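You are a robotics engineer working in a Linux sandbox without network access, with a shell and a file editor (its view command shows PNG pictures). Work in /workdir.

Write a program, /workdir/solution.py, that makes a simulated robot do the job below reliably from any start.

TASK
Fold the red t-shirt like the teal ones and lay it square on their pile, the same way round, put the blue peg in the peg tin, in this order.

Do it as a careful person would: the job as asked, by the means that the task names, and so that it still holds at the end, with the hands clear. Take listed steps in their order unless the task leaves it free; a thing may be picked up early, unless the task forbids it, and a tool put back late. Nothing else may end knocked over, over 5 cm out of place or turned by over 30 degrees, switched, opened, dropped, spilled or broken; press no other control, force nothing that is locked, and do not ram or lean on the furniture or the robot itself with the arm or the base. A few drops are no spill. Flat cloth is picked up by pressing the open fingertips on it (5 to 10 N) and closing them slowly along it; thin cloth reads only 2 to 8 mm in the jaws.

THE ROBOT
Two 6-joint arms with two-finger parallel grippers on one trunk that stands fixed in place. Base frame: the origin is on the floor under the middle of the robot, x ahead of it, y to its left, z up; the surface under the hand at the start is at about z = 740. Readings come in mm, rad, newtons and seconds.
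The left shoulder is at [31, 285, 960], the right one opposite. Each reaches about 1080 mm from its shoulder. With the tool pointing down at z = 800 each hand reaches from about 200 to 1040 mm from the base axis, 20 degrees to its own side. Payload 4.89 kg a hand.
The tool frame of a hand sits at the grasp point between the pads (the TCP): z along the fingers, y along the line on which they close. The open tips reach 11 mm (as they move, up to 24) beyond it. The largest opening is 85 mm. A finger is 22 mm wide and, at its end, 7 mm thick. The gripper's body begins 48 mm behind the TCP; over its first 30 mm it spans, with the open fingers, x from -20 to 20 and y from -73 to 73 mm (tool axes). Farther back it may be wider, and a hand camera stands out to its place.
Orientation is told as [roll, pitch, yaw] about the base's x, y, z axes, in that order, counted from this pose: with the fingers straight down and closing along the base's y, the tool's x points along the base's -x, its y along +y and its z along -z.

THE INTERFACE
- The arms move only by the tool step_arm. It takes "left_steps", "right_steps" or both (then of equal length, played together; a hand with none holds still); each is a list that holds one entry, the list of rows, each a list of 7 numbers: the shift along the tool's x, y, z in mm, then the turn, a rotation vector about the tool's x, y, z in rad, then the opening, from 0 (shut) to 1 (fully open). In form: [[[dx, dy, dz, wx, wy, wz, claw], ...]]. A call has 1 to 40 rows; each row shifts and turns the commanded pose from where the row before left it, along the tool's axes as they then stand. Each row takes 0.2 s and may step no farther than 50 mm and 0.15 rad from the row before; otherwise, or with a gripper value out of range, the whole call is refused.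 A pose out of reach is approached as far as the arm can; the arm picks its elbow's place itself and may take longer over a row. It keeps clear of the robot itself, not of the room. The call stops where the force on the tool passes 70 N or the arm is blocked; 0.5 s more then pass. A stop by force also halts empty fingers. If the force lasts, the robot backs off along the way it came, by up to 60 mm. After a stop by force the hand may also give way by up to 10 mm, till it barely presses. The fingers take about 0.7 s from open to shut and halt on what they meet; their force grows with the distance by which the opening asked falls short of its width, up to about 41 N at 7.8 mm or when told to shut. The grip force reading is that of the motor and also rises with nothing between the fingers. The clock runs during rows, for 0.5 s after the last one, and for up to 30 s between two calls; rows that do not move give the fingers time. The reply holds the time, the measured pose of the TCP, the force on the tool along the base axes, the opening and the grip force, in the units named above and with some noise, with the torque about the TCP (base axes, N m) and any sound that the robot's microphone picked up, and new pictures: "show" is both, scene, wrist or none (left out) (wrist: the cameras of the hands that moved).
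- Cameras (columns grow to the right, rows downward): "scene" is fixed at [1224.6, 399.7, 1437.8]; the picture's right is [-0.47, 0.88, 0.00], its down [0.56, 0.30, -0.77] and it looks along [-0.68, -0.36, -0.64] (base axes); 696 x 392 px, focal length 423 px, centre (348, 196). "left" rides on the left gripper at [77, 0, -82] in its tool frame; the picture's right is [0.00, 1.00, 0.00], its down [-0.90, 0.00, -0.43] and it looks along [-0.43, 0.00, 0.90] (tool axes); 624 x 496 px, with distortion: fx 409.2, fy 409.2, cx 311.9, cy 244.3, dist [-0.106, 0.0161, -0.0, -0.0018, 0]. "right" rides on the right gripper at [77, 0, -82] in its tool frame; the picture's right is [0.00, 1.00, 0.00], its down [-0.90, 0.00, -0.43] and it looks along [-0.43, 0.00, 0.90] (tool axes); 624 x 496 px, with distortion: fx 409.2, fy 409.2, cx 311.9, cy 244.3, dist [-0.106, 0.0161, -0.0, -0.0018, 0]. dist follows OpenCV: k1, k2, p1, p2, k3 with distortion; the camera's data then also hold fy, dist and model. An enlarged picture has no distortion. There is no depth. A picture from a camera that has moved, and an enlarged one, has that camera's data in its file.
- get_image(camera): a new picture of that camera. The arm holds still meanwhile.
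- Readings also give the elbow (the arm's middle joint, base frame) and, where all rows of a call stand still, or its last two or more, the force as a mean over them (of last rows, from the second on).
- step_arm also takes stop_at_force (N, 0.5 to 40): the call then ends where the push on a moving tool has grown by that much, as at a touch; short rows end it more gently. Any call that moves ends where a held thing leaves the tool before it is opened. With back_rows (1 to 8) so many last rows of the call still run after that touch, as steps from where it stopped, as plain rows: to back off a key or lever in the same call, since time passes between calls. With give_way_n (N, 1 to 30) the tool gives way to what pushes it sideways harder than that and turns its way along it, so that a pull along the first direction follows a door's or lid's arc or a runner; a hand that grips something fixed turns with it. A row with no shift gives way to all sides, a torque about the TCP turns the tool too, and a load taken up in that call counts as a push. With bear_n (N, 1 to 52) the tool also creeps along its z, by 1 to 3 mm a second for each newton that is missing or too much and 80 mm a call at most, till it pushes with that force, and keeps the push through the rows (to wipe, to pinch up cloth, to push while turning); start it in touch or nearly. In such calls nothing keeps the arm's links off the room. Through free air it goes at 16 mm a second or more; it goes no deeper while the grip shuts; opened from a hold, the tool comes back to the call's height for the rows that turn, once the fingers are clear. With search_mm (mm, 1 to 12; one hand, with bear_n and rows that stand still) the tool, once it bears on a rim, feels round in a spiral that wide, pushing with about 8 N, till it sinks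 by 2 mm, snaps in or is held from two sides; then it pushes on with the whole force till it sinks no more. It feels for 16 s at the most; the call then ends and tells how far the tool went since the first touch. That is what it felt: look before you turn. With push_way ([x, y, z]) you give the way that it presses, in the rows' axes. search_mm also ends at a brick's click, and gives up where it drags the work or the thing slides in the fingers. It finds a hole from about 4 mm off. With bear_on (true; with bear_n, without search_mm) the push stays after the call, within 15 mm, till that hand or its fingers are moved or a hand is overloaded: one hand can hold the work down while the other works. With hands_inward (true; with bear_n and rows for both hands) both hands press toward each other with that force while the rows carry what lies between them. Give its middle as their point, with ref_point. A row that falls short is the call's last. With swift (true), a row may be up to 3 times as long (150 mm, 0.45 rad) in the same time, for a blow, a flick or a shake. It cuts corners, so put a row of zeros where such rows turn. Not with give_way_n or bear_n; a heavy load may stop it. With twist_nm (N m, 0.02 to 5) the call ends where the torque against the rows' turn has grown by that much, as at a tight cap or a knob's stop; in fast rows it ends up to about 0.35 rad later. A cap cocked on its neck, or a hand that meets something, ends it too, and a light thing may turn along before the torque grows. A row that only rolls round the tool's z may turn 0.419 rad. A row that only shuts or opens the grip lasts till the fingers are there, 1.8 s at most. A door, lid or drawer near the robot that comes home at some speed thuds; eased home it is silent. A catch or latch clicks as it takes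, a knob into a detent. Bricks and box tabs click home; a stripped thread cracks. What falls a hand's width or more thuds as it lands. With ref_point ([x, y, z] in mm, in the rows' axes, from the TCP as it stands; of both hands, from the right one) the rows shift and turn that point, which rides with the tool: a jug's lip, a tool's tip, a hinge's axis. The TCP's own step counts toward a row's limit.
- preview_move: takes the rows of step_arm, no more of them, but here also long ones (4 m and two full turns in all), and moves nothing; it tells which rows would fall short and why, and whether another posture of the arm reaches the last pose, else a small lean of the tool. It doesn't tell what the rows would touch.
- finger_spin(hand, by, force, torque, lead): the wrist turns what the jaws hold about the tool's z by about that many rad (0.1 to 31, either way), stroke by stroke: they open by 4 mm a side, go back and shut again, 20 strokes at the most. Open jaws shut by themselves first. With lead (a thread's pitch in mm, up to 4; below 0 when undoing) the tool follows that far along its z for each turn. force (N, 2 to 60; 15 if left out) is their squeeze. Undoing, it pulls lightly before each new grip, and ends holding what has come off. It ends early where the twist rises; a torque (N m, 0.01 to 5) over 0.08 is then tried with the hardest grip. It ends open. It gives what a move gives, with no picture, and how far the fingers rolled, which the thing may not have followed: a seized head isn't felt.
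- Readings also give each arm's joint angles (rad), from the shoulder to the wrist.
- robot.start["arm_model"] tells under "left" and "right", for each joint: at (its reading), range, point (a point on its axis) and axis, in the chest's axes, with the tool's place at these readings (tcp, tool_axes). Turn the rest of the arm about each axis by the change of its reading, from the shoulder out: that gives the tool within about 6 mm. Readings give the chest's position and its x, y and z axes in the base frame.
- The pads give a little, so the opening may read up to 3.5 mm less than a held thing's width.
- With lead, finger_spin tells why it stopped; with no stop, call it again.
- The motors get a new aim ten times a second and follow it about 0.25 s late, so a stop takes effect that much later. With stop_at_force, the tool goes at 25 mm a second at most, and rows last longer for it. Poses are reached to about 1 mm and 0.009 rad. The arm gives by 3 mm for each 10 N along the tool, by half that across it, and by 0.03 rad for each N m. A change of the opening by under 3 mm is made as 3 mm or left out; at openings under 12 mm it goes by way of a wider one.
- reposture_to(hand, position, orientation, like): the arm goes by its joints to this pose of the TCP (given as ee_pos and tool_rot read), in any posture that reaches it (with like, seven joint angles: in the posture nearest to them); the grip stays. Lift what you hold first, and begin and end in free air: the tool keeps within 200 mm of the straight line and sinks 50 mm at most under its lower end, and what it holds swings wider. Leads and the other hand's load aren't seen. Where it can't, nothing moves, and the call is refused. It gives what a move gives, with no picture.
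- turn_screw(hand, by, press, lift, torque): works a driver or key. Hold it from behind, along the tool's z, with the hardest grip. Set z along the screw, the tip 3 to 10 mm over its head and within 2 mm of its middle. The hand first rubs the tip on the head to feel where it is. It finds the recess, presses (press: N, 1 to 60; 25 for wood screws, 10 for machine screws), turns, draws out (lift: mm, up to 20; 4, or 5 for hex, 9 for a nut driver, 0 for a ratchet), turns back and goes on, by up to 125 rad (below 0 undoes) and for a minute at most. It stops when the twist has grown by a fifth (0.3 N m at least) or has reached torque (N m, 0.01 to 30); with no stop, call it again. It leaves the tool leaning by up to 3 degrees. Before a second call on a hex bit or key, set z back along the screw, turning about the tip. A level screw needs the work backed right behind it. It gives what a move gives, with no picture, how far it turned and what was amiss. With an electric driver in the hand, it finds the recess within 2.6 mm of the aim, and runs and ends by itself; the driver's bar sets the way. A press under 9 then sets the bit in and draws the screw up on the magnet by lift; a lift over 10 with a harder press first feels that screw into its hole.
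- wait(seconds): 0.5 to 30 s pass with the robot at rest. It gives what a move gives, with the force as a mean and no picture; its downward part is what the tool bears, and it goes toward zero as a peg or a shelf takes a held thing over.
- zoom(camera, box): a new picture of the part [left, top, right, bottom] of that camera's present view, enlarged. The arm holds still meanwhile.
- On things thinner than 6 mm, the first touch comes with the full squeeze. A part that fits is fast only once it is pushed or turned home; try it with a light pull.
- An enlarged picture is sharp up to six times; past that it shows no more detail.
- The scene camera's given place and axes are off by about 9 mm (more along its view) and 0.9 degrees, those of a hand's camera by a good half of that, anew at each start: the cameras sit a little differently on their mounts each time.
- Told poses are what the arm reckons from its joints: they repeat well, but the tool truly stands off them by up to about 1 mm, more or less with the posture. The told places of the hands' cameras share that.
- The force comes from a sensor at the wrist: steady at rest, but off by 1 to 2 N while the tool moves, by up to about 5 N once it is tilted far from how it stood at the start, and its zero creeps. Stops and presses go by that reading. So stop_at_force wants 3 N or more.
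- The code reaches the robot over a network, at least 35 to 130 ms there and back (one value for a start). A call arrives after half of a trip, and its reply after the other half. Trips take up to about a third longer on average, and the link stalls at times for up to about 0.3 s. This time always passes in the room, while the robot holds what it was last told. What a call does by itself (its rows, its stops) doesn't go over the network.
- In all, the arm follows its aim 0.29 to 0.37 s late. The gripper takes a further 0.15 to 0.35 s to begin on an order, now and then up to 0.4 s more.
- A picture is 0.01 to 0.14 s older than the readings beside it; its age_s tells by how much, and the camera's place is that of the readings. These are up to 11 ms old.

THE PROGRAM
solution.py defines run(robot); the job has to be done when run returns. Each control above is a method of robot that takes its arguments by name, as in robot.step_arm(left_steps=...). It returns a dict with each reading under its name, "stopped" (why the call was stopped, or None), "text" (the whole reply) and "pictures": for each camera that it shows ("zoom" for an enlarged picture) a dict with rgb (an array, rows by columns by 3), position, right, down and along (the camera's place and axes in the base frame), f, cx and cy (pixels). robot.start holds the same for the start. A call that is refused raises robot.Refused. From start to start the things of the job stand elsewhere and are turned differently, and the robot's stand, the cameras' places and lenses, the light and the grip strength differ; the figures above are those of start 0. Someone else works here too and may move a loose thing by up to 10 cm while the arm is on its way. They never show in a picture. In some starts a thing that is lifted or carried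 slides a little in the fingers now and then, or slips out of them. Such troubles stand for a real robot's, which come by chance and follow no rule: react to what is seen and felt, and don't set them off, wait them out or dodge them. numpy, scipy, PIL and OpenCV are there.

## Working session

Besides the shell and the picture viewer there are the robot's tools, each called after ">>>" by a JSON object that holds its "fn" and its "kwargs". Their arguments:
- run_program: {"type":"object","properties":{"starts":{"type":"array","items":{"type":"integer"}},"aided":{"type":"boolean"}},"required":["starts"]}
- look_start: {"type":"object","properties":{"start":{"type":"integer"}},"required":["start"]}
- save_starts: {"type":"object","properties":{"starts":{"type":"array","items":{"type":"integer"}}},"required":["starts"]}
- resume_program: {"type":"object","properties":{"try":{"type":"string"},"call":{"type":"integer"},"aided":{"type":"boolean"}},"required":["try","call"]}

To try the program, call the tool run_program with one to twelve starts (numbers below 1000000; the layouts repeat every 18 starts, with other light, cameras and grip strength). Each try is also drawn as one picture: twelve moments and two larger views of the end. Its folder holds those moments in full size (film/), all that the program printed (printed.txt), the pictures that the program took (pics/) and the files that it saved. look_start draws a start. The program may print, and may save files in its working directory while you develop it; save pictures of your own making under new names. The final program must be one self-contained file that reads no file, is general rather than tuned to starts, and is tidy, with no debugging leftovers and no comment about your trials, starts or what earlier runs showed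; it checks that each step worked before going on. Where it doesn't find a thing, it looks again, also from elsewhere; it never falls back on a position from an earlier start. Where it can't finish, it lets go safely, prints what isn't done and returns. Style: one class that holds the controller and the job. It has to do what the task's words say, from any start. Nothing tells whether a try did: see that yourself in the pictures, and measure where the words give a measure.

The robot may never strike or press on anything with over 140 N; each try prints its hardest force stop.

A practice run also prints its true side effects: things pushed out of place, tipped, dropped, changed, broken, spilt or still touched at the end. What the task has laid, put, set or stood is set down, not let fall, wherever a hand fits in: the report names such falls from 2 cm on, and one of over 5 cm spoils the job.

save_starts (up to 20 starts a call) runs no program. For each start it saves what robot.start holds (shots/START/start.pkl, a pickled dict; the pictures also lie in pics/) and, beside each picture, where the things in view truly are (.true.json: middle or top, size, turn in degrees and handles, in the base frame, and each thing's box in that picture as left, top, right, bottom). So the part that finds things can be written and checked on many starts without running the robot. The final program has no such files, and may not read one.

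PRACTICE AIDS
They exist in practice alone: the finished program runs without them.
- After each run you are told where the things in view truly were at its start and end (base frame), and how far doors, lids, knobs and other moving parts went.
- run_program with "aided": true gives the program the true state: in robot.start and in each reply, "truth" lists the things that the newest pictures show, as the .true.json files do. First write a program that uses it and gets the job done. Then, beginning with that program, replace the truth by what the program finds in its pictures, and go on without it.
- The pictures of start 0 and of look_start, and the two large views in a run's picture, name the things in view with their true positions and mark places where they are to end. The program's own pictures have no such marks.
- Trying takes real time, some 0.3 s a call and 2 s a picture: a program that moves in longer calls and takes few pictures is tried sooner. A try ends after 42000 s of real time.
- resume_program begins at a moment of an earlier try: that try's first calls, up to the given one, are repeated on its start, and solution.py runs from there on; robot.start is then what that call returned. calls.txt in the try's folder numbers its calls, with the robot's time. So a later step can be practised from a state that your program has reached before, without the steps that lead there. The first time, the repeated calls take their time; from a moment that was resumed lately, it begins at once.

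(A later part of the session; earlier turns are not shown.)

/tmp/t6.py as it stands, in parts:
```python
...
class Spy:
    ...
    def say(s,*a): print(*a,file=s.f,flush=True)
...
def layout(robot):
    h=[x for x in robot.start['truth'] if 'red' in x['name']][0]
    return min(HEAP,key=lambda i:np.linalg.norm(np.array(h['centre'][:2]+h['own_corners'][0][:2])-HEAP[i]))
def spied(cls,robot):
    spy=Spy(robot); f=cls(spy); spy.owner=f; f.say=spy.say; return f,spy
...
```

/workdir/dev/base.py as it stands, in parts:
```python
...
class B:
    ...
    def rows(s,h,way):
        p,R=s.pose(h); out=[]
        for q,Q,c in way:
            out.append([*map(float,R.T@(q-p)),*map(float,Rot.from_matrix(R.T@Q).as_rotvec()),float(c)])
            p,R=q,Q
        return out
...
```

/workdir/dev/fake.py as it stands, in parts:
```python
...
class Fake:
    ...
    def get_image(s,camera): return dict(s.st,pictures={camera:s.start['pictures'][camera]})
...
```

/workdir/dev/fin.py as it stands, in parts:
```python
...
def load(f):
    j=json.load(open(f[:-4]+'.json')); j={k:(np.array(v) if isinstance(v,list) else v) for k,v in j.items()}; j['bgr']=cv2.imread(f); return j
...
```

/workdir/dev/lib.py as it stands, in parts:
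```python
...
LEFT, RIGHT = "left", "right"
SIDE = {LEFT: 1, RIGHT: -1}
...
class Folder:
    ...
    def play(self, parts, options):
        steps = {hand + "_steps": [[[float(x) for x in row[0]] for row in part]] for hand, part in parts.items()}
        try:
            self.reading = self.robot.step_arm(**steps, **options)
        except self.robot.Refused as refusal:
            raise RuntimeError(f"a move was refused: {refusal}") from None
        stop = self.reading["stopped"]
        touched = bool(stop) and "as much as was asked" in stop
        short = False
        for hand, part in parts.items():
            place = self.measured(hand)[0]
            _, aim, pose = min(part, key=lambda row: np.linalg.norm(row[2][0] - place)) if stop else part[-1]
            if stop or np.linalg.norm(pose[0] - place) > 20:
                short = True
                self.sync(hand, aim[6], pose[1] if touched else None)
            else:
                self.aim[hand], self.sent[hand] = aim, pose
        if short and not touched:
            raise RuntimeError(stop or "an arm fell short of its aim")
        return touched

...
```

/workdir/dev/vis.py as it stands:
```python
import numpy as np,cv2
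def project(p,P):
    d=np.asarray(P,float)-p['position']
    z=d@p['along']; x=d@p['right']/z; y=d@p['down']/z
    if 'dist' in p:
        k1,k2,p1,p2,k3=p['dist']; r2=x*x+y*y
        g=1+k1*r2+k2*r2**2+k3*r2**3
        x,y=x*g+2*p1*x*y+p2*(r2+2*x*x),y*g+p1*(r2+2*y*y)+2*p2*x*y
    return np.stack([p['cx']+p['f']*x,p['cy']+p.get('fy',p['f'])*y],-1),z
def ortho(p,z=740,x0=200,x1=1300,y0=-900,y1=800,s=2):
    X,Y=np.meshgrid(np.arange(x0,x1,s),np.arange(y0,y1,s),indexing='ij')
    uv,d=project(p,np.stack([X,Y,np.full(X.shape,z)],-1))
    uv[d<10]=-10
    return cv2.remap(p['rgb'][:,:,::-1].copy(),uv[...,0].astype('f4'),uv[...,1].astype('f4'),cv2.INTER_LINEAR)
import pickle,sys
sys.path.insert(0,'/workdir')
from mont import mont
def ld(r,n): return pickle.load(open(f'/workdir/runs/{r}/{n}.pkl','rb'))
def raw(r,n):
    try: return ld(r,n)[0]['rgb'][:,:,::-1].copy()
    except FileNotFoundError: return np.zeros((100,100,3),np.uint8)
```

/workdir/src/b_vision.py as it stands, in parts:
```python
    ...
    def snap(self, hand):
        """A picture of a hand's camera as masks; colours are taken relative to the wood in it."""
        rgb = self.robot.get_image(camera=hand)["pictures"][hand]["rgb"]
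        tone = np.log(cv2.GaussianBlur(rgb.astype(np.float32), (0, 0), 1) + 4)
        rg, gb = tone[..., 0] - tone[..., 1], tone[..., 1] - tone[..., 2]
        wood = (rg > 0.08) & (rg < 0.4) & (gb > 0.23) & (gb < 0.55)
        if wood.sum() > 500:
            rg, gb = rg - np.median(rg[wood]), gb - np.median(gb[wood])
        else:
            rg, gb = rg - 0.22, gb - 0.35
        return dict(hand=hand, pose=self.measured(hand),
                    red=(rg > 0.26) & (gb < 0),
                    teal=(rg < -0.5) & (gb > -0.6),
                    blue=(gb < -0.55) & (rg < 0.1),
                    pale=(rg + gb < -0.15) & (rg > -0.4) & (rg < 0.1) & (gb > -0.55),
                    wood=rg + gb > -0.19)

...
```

View /workdir/fin.png

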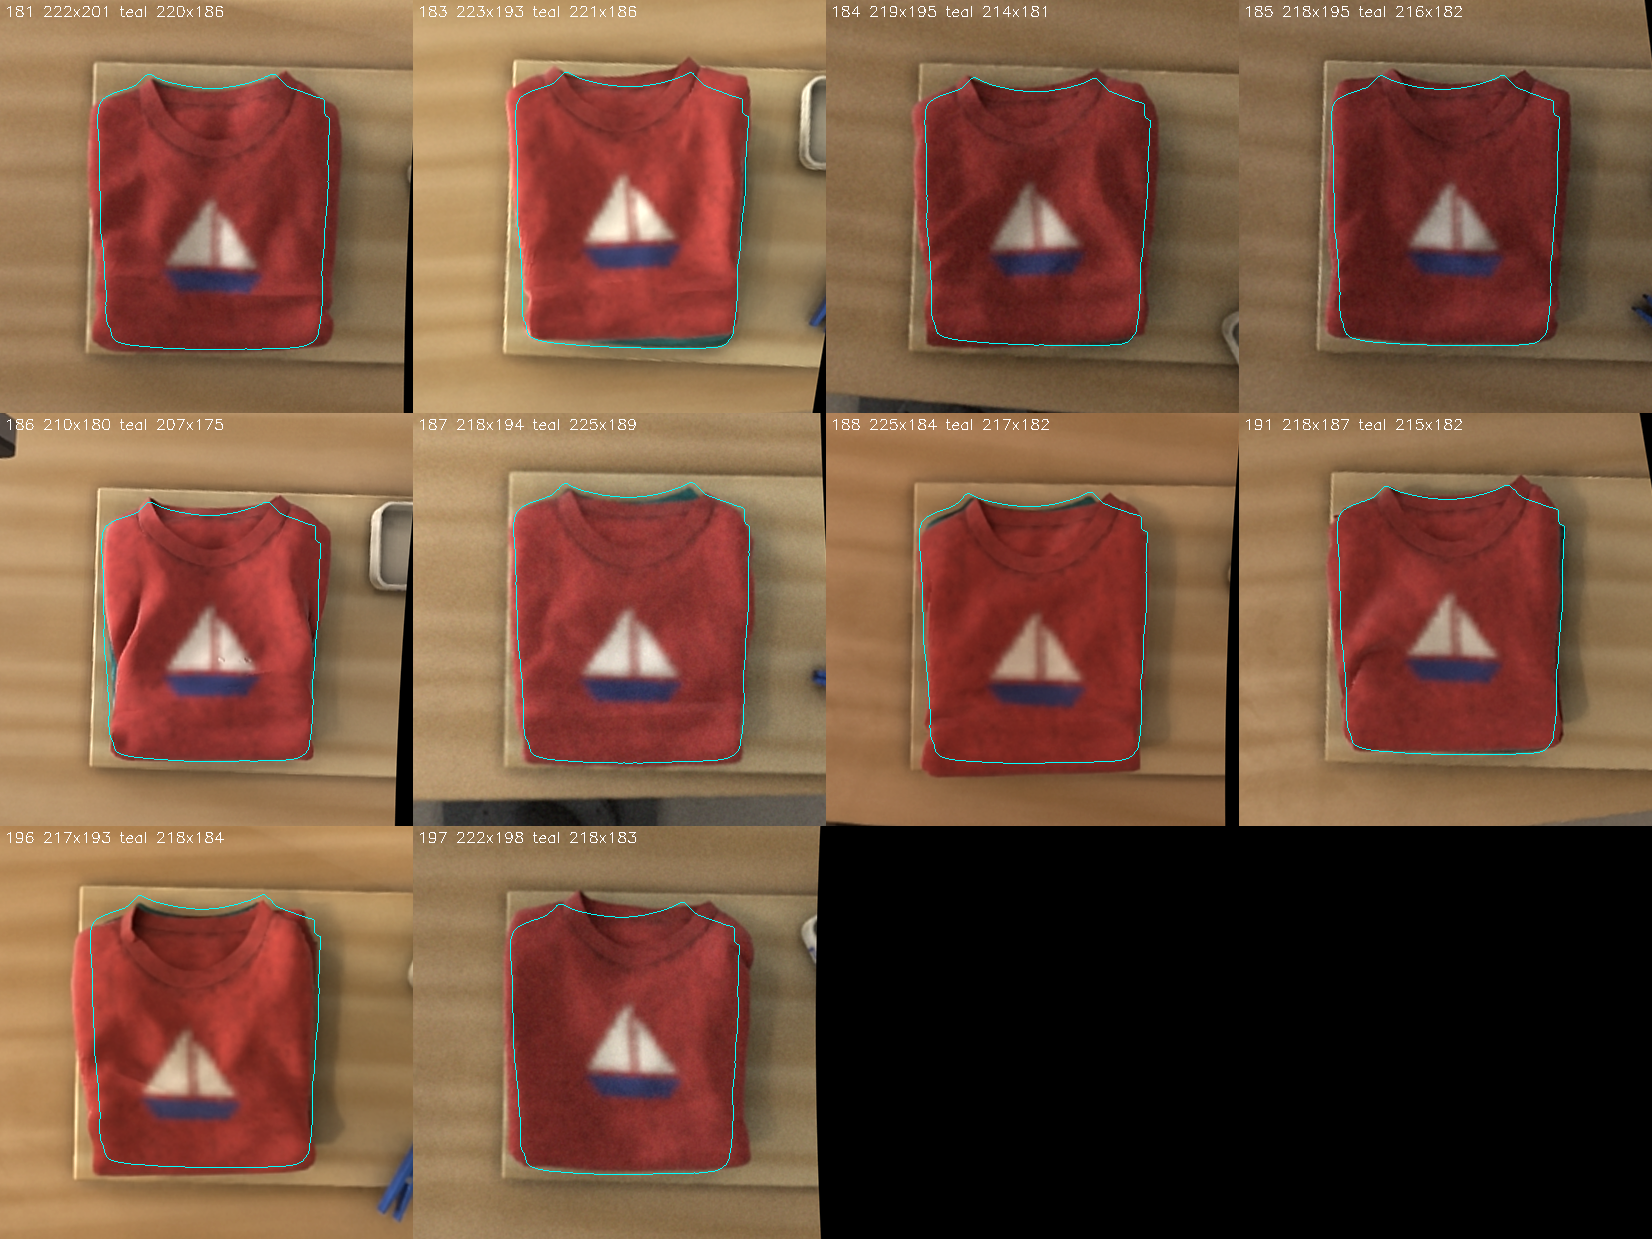

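View /workdir/runs/016_start186/film.png

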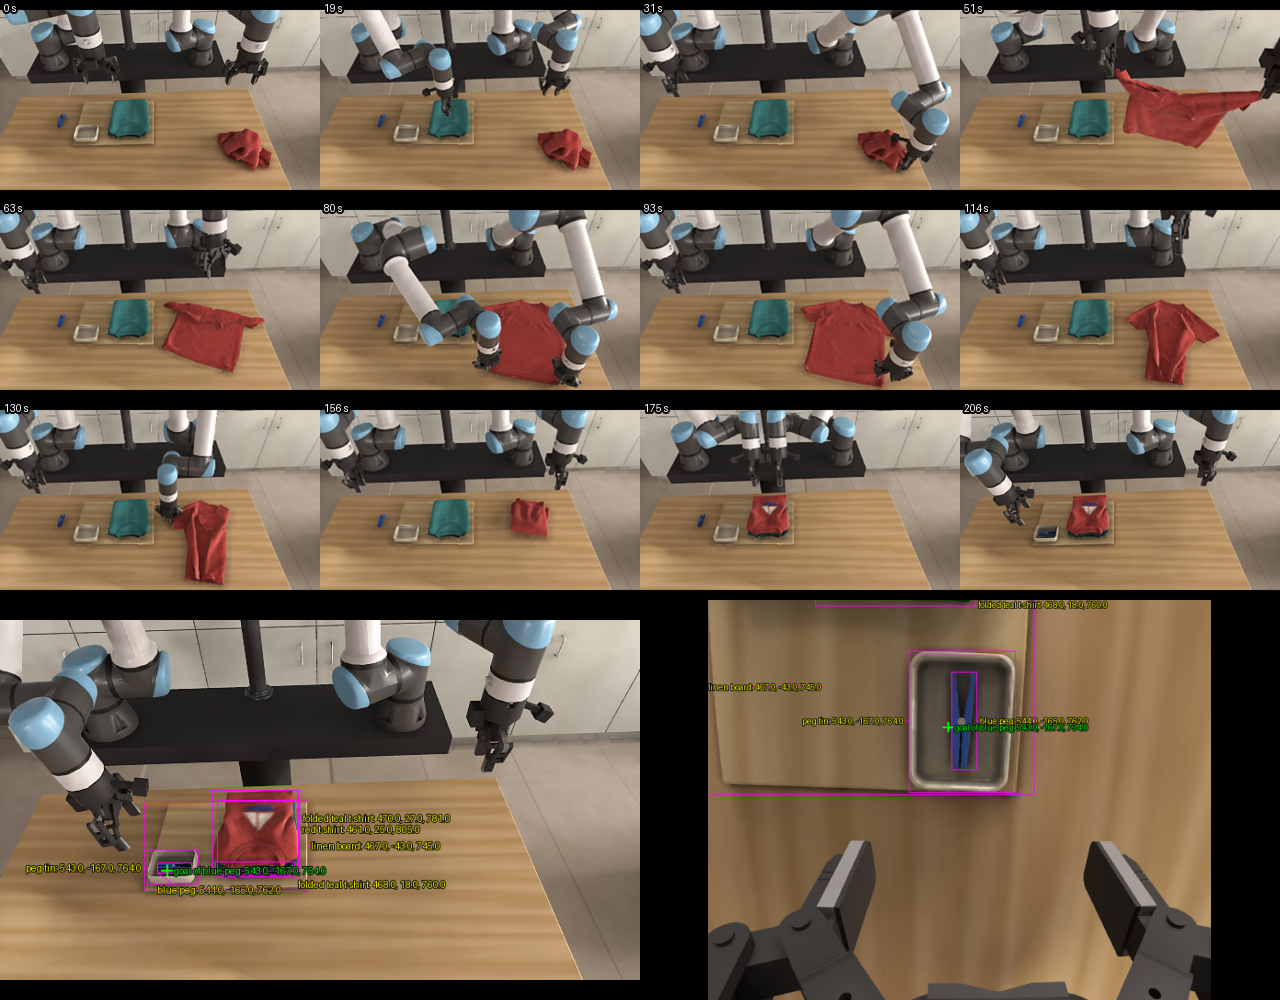

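```bash
cd /workdir; python - <<'E'
import glob,json,numpy as np
for d in sorted(glob.glob('runs/016_*')):
    fs=sorted(glob.glob(d+'/pics/*.json'))
    print(d[-3:],len(fs),' '.join('%s%s(%d,%d)'%(f.split('/')[-1][:3],f.split('/')[-1][4],*json.load(open(f))['position'][:2]) for f in fs[-9:]))
E
cut -d' ' -f2,4 runs/016_start181/calls.txt | sed 's/step_arm/s/; s/get_image/IMG/' | tr '\n' ' '
```

```text
180 33 122l(522,178) 125r(528,-201) 137r(528,-204) 139r(614,-405) 141r(479,-405) 144r(499,-458) 150r(624,-459) 156r(613,-408) 157r(613,-408)
181 36 128l(551,-20) 130r(628,-466) 144r(627,-464) 146r(645,-685) 148r(525,-722) 151r(476,-706) 157r(608,-718) 163r(640,-690) 164r(640,-690)
182 32 115l(487,353) 119r(560,-40) 131r(560,-36) 133r(543,-251) 135r(426,-199) 138r(382,-202) 144r(500,-240) 150r(543,-254) 151r(543,-254)
183 33 119l(580,358) 122r(608,-52) 135r(581,-66) 137r(662,-247) 139r(521,-216) 141r(567,-244) 148r(659,-296) 154r(659,-254) 155r(659,-254)
184 32 117l(478,280) 120r(449,-104) 132r(448,-108) 134r(342,-330) 137r(448,-409) 139r(414,-434) 146r(304,-354) 151r(340,-327) 152r(341,-327)
185 33 117l(495,320) 120r(518,-61) 133r(516,-63) 135r(575,-289) 137r(422,-264) 139r(397,-304) 146r(531,-285) 152r(581,-289) 153r(581,-289)
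186 32 115l(477,409) 119r(459,24) 131r(459,24) 133r(536,-170) 135r(441,-318) 137r(406,-307) 144r(545,-118) 150r(551,-161) 151r(551,-161)
187 32 115l(450,209) 119r(427,-192) 131r(427,-191) 133r(461,-453) 135r(372,-383) 137r(360,-416) 144r(449,-486) 150r(460,-453) 151r(460,-453)
188 33 117l(476,228) 120r(462,-167) 133r(462,-171) 135r(547,-388) 137r(409,-424) 139r(422,-472) 146r(506,-365) 152r(546,-384) 153r(546,-384)
191 31 113l(639,276) 117r(612,-117) 129r(613,-115) 131r(619,-386) 133r(513,-337) 135r(506,-383) 142r(579,-409) 148r(623,-389) 149r(623,-388)
196 33 118l(562,367) 122r(658,-16) 134r(659,-15) 136r(702,-253) 138r(520,-179) 140r(566,-204) 147r(686,-293) 153r(704,-250) 154r(704,-250)
197 33 118l(573,226) 121r(621,-165) 134r(621,-165) 136r(686,-370) 138r(579,-437) 140r(557,-480) 147r(648,-390) 153r(695,-365) 154r(695,-365)
2.0 s 2.0 IMG 2.1 IMG 4.1 s 4.2 IMG 4.2 IMG 5.7 s 5.7 IMG 8.8 s 8.9 IMG 8.9 IMG 11.7 s 11.7 IMG 11.8 IMG 13.2 s 13.3 IMG 13.3 IMG 15.6 s 17.4 s 18.2 s 20.8 s 20.8 IMG 23.5 s 26.2 s 28.0 s 28.1 IMG 30.5 s 30.5 IMG 31.8 s 33.6 s 34.9 s 37.2 s 45.2 s 46.9 s 50.1 s 50.1 IMG 52.8 s 54.4 s 54.5 IMG 57.1 s 58.4 s 60.4 s 62.0 s 64.9 s 66.8 s 71.5 s 73.2 s 74.8 s 76.5 s 76.6 IMG 77.7 s 77.7 IMG 80.2 s 81.4 s 82.9 s 84.1 s 85.7 s 87.1 s 89.2 s 92.7 s 94.3 s 97.0 s 98.7 s 98.7 IMG 100.7 s 100.7 IMG 104.3 s 105.6 s 107.6 s 109.9 s 111.7 s 114.3 s 117.4 s 118.7 s 120.1 s 122.4 s 124.5 s 126.9 s 128.9 s 129.0 IMG 130.3 s 130.3 IMG 132.6 s 133.9 s 135.3 s 138.6 s 140.4 s 142.1 s 143.3 s 144.8 s 148.0 s 149.8 s 152.0 s 152.0 IMG 153.4 s 153.4 IMG 156.7 s 157.9 s 159.4 s 163.5 s 165.3 s 167.0 s 169.1 s 169.2 IMG 171.0 s 171.0 IMG 173.8 s 175.0 s 177.3 s 180.2 s 189.4 s 197.7 s 201.9 s 203.8 s 206.6 s 208.5 s 208.5 IMG 210.7 s 210.7 IMG 211.8 s 211.8 IMG 213.3 s 213.3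 IMG 216.2 s 218.7 s 220.3 s 221.8 s 223.0 s 223.1 IMG 224.6 s 226.5 s 228.8 s 230.4 s 230.5 IMG 230.5 IMG 232.3 s 233.1 s 
```

```bash
cd /workdir; cp solution.py solution_016.py; cat dev/build.sh; ls dev; cat dev/spy.py 2>/dev/null | head -80; cat dev/t7.py | head -90; cat dev/sheet.py
```

```text
cd /workdir; cat src/a_head.py src/b_vision.py src/c_cloth.py src/d_peg.py src/e_job.py > dev/lib.py; cat dev/lib.py dev/hooks.py dev/$1.py > solution.py
base.py
build.sh
dry.py
e1.py
e2.py
e3.py
fake.py
fin.py
final.sh
grid.py
grid2.py
hooks.py
lib.py
off.py
replay.py
sc.py
sheet.py
sol008.py
state.py
t1.py
t2.py
t3.py
t4.py
t5.py
t6.py
t7.py
trk.py
vis.py
V1,V2,V3,V4,V5,V6=(-8,8,0,10,6),(-8,20,0,10,10),(-8,8,25,10,14),(-8,20,25,10,18),(-8,8,40,10,22),(-8,20,40,20,26)
VAR={6:V3,0:V1,4:V2,9:V4,10:V5,12:V6,14:V3,1:V4,2:V1,5:V2,13:V5,16:V6,3:V4,7:V4,8:V4,11:V4,15:V4,17:V4}
def watch(f,spy):
    for name in('swing','hang_out','lay_by_hem','fold_corner','fold_sleeve','fold_in_half','lay_on_pile','stow_peg'):
        def wrap(name=name,fn=getattr(f,name)):
            def g(*a,**k):
                spy.tag=name.replace('_','-'); spy.say('STEP',name)
                if name=='fold_in_half': spy.say('RES prof',f.profile(a[0],f.frame,range(40,421,42)).round().astype(int).tolist())
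                if name=='lay_on_pile': p=f.local(a[1],a[0]); spy.say('RES half',p.min(0).round(),p.max(0).round())
                return fn(*a,**k)
            return g
        setattr(f,name,wrap())
    te=f.take_end
    def take_end(*a):
        u=te(*a); spy.say('RES gaps',f.gap(LEFT),f.gap(RIGHT),round(f.pair()[1])); return u
    f.take_end=take_end
def report(f,spy,o):
    p=f.local(f.pile,o); spy.say('RES',spy.tag,p.min(0).round(),p.max(0).round(),f.profile(o,f.pile,range(-90,91,30)).round().astype(int).tolist()); spy.get_image('scene')
def run(robot):
    f,spy=spied(Folder,robot); k=layout(robot); watch(f,spy)
    f.var=VAR[k]; spy.say('RES',k,VAR[k])
    try:
        spy.tag='survey'; f.survey()
        spy.tag='pile'; f.find_pile(); f.feel_pile(); f.find_pile()
        f.place=f.plan_place()
        spy.say('RES pile',f.pile[0].round(1),round(np.degrees(f.pile[1]),1),f.pile_size.round(),round(f.pile_top,1),f.place[0].round(),round(f.place[1],2))
        spy.tag='heap'; o=f.fold_shirt(); report(f,spy,o)
        spy.tag='push'
        l,r=np.median(f.profile(o,f.pile,range(-70,11,10)),axis=1); edge=min((l+r)/2,96)-4; mid=(l-r)/2; z=f.pile_top+1.5
        P=lambda s,v:f.world(f.pile,(72,mid+s*(v+11)))
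        st={h:f.stance(h,P(s,edge+45),f.pile[1],f.pile[1]-s*np.pi/2) for h,s in SIDE.items()}
        f.move({h:[dict(z=max(f.aim[h][2],180)),dict(st[h],z=180,gap=20),dict(z=z+30,step=60),dict(z=z,step=15)] for h,s in SIDE.items()},SWIFT)
        f.move({h:[dict(at=P(s,edge))] for h,s in SIDE.items()},8)
        f.move({h:[dict(at=P(s,edge+25),step=12),dict(z=170)] for h,s in SIDE.items()})
        o=f.see_shirt(o,f.pile_top+20); report(f,spy,o)
        reg=f.lay_on_pile(o,f.centre_line(o,f.pile)[0],-1,f.pile_top); spy.tag='relay'
        o=f.see_shirt(reg,f.pile_top+20); report(f,spy,o)
        f.stow_peg()
        print('ok')
    except Exception as e:
        spy.say(traceback.format_exc()); print('FAIL',spy.tag,str(e)[:80])
        try: spy.tag='fail'; spy.get_image('scene')
        except Exception: pass
import sys; sys.path.insert(0,'/workdir/dev')
from off import *
def top(r,n,c,half=(300,330),s=2,z=744):
    """Top view (far side up, left on the left) of a hand picture."""
    p=ld(r,n)[0]
    if 'dist' not in p: return cv2.resize(p['rgb'][:,130:566,::-1].copy(),(int(2*half[1]/s),int(2*half[0]/s)))
    return ortho(p,z,c[0]-half[0],c[0]+half[0],c[1]-half[1],c[1]+half[1],s)[::-1,::-1].copy()
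def centre(r,n):
    tr=ld(r,n)[1] or []
    t=[x for x in tr if 'red' in x['name']]
    return t[0]['centre'][:2] if t else (600,200)
if __name__=='__main__':
    run,tags,ks=sys.argv[1],sys.argv[2].split(','),sys.argv[3:]
    rows=[]
    for k in ks:
        r=f'{run}_start{k}'; ns=[n for t in tags for n in names(r,'_'+t)]
        ims=[top(r,n,centre(r,n),(270,290),2) for n in ns[:7]]
        for i,n in zip(ims,ns): cv2.putText(i,f'{k} {n}',(3,14),0,0.45,(255,255,255),1)
        rows.append(ims)
    w=max(map(len,rows)); mont([i for r in rows for i in r+[np.zeros((10,10,3),'u1')]*(w-len(r))],w,'/workdir/v/a.png')
```

```bash
cd /workdir; cat dev/hooks.py; cat dev/off.py | head -40; sed -n 1,40p dev/grid2.py
```

```text
import time, pickle, traceback
class Spy:
    def __init__(s,r):
        s.r=r; s.start=r.start; s.Refused=r.Refused; s.f=open('log.txt','w'); s.t0=time.time(); s.n=0; s.tag=''
    def say(s,*a): print(*a,file=s.f,flush=True)
    def step_arm(s,**k):
        l=s.r.step_arm(**k); s.n+=1; hs=[h for h in SIDE if h+'_steps' in k]
        extra=[x for x in l['text'].split('\n') if ': [' not in x and x.split(':')[0] not in('t','left_gripper_width','right_gripper_width','left_grip_force','right_grip_force')]
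        s.say(f"#{s.n} t={l['t']:.1f} real {time.time()-s.t0:.0f} n={len(k[hs[0]+'_steps'][0])}",*[f"{h[0]} {np.round(l[h+'_ee_pos']).astype(int).tolist()} F {l[h+'_force']} w {l[h+'_gripper_width']};" for h in hs],*[e[:200] for e in extra])
        return l
    def get_image(s,camera):
        r=s.r.get_image(camera=camera); s.n+=1
        pickle.dump((r['pictures'][camera],r.get('truth'),s.owner.mount.get(camera),s.owner.measured(camera) if camera in SIDE else None,s.owner.table),open(f'p{s.n:03d}_{s.tag}.pkl','wb'))
        pickle.dump({k:v for k,v in s.owner.__dict__.items() if not callable(v) and k not in('robot','reading')},open(f's{s.n:03d}.pkl','wb'))
        t=next((x for x in (r.get('truth') or []) if 'red' in x['name']),{})
        s.say(f'#{s.n} pic',camera,s.tag,*[np.array(t[k]).astype(int).tolist() for k in('own_corners','neck','top_z') if k in t])
        return r
    def wait(s,**k): s.n+=1; return s.r.wait(**k)
HEAP={0: [842, 307, 819, 238], 1: [843, 62, 847, -11], 2: [810, 512, 809, 439], 3: [844, 446, 822, 377], 4: [716, 388, 732, 316], 5: [706, 485, 688, 414], 6: [651, 518, 669, 446], 7: [743, 320, 757, 248], 8: [767, 304, 777, 231], 9: [776, 338, 755, 268], 10: [779, 367, 787, 295], 11: [906, 404, 908, 331], 12: [752, 435, 765, 362], 13: [757, 315, 786, 247], 14: [766, 305, 739, 237], 15: [813, 454, 833, 383], 16: [873, 470, 887, 398], 17: [876, 334, 902, 265]}
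def layout(robot):
    h=[x for x in robot.start['truth'] if 'red' in x['name']][0]
    return min(HEAP,key=lambda i:np.linalg.norm(np.array(h['centre'][:2]+h['own_corners'][0][:2])-HEAP[i]))
def spied(cls,robot):
    spy=Spy(robot); f=cls(spy); spy.owner=f; f.say=spy.say; return f,spy
"""Offline helpers: rebuild a Folder from a try's pickles."""
import sys,glob,os; sys.path.insert(0,'/workdir/dev')
from vis import *
import lib
class R:
    def get_image(s,camera): return {'pictures':{camera:s.p}}
def folder(k=0,cls=None):
    rb=R(); rb.start=pickle.load(open(f'/workdir/shots/{k%18}/start.pkl','rb')); return (cls or lib.Folder)(rb)
def names(r,tag=''): return sorted(os.path.basename(x)[:-4] for x in glob.glob(f'/workdir/runs/{r}/p[0-9]*{tag}*.pkl'))
def shot(f,r,n,use_mount=True):
    p,tr,mount,pose,table=ld(r,n); f.robot.p=p; f.table=table
    h=[x for x in open(f'/workdir/runs/{r}/log.txt') if x.startswith(f'#{int(n[1:4])} pic')][0].split()[2]
    f.lens[h]=(np.array([[p['f'],0,p['cx']],[0,p['fy'],p['cy']],[0,0,1]]),np.array(p['dist'],float))
    if use_mount: f.mount[h]=mount
    sh=f.snap(h); sh['pose']=pose; sh['rgb']=p['rgb']; sh['truth']=tr; return sh
import sys; sys.path.insert(0,'/workdir/dev')
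from sheet import *
# pictures of the pile: the hand picture before each scene picture
run,which,cols=sys.argv[1],eval(sys.argv[2]),int(sys.argv[3]); ims=[]
def topp(r,n,pile,half=150,s=0.85,z=812):
    p=ld(r,n)[0]; g=np.arange(half,-half,-s); U,V=np.meshgrid(g,g,indexing='ij'); c,sn=np.cos(pile[1]),np.sin(pile[1])
    uv,d=project(p,np.stack([pile[0][0]+U*c-V*sn,pile[0][1]+U*sn+V*c,np.full(U.shape,z)],-1))
    im=cv2.remap(p['rgb'][:,:,::-1].copy(),uv[...,0].astype('f4'),uv[...,1].astype('f4'),cv2.INTER_LINEAR)
    q=lambda u,v:(int((half-v)/s),int((half-u)/s)); cv2.rectangle(im,q(114,94.5),q(-111,-94.5),(255,255,0),1); return im
if __name__=='__main__':
  for k in sys.argv[4:]:
    r=f'{run}_start{k}'; ns=names(r); sel=[ns[i-1] for i,n in enumerate(ns) if 'dist' not in ld(r,n)[0]]
    for w in which:
        if w>=len(sel): continue
        n=sel[w]; st=pickle.load(open(f'/workdir/runs/{r}/s{n[1:4]}.pkl','rb'))
        i=topp(r,n,st['pile']); cv2.putText(i,f'{k} {n}',(3,14),0,0.45,(255,255,255),1); ims.append(i)
  mont(ims,cols,'/workdir/v/a.png')
```

```bash
cd /workdir; cat > dev/t8.py <<'E'
# (step, which time, move after the grip, share of its rows, hand)
FAULT={0:[('hang_out',1,2,0.9,LEFT)],4:[('hang_out',1,4,0.3,RIGHT)],5:[('lay_by_hem',1,2,0.9,RIGHT)],7:[('lay_by_hem',1,4,1.0,LEFT)],
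 8:[('fold_corner',1,1,0.5,None),('fold_sleeve',2,1,0.45,None),('take_peg',1,0,0,RIGHT)],9:[('fold_sleeve',1,1,0.6,None),('fold_in_half',1,1,0.4,LEFT)],
 10:[('fold_in_half',1,1,0.7,RIGHT)],12:[('lay_on_pile',1,1,0.3,RIGHT)],13:[('lay_on_pile',1,2,0.3,LEFT)],14:[('lay_on_pile',1,3,0.6,RIGHT)],
 15:[('swing',1,1,0.5,LEFT),('take_peg',1,1,0.7,RIGHT)],2:[('lay_by_hem',1,5,0.5,RIGHT)]}
class Out(BaseException): pass
def run(robot):
    f,spy=spied(Folder,robot); k=layout(robot); faults=list(FAULT[k]); count={}; st={'step':None,'n':None}
    for name in('survey','swing','hang_out','lay_by_hem','fold_corner','fold_sleeve','fold_in_half','lay_on_pile','take_peg','tuck_in','take_off_pile','let_go'):
        def wrap(name=name,fn=getattr(f,name)):
            def g(*a,**kw):
                if f.reading['t']>LIMIT and name!='let_go': raise Out()
                spy.tag=name.replace('_','-'); spy.say('STEP',name,round(f.reading['t'])); count[name]=count.get(name,0)+1; st['step'],st['n']=name,None
                r=fn(*a,**kw)
                if name=='take_peg': st['n']=0
                return r
            return g
        setattr(f,name,wrap())
    pinch=f.pinch
    def pinched(*a): st['n']=None; pinch(*a); st['n']=0
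    f.pinch=pinched
    step=spy.step_arm
    def step_arm(**kw):
        if st['n'] is not None:
            st['n']+=1
            for x in faults:
                if x[0]==st['step'] and count[x[0]]==x[1] and st['n']==max(x[2],1):
                    faults.remove(x); hs=[h for h in SIDE if h+'_steps' in kw]; hand=x[4] or hs[0]
                    for h in hs: rows=kw[h+'_steps'][0]; kw[h+'_steps']=[rows[:max(1,round(len(rows)*x[3]))]]
                    step(**kw); spy.say('FAULT',x)
                    r=step(**{hand+'_steps':[[[0,0,0,0,0,0,0.5]]+[[0,0,0,0,0,0,0.5]]*2+[[0,0,0,0,0,0,0]]]})
                    return dict(r,stopped='what the hand held has left it')
        return step(**kw)
    spy.step_arm=step_arm
    try: f.run()
    except Out: print('out of time')
    spy.tag='end'; spy.get_image('scene')
    print(' '.join(l.split()[1] for l in open('log.txt') if l.startswith('STEP')))
LIMIT=480
E
sh dev/build.sh t8; python -c "import solution"
```

```text
(no output)
```

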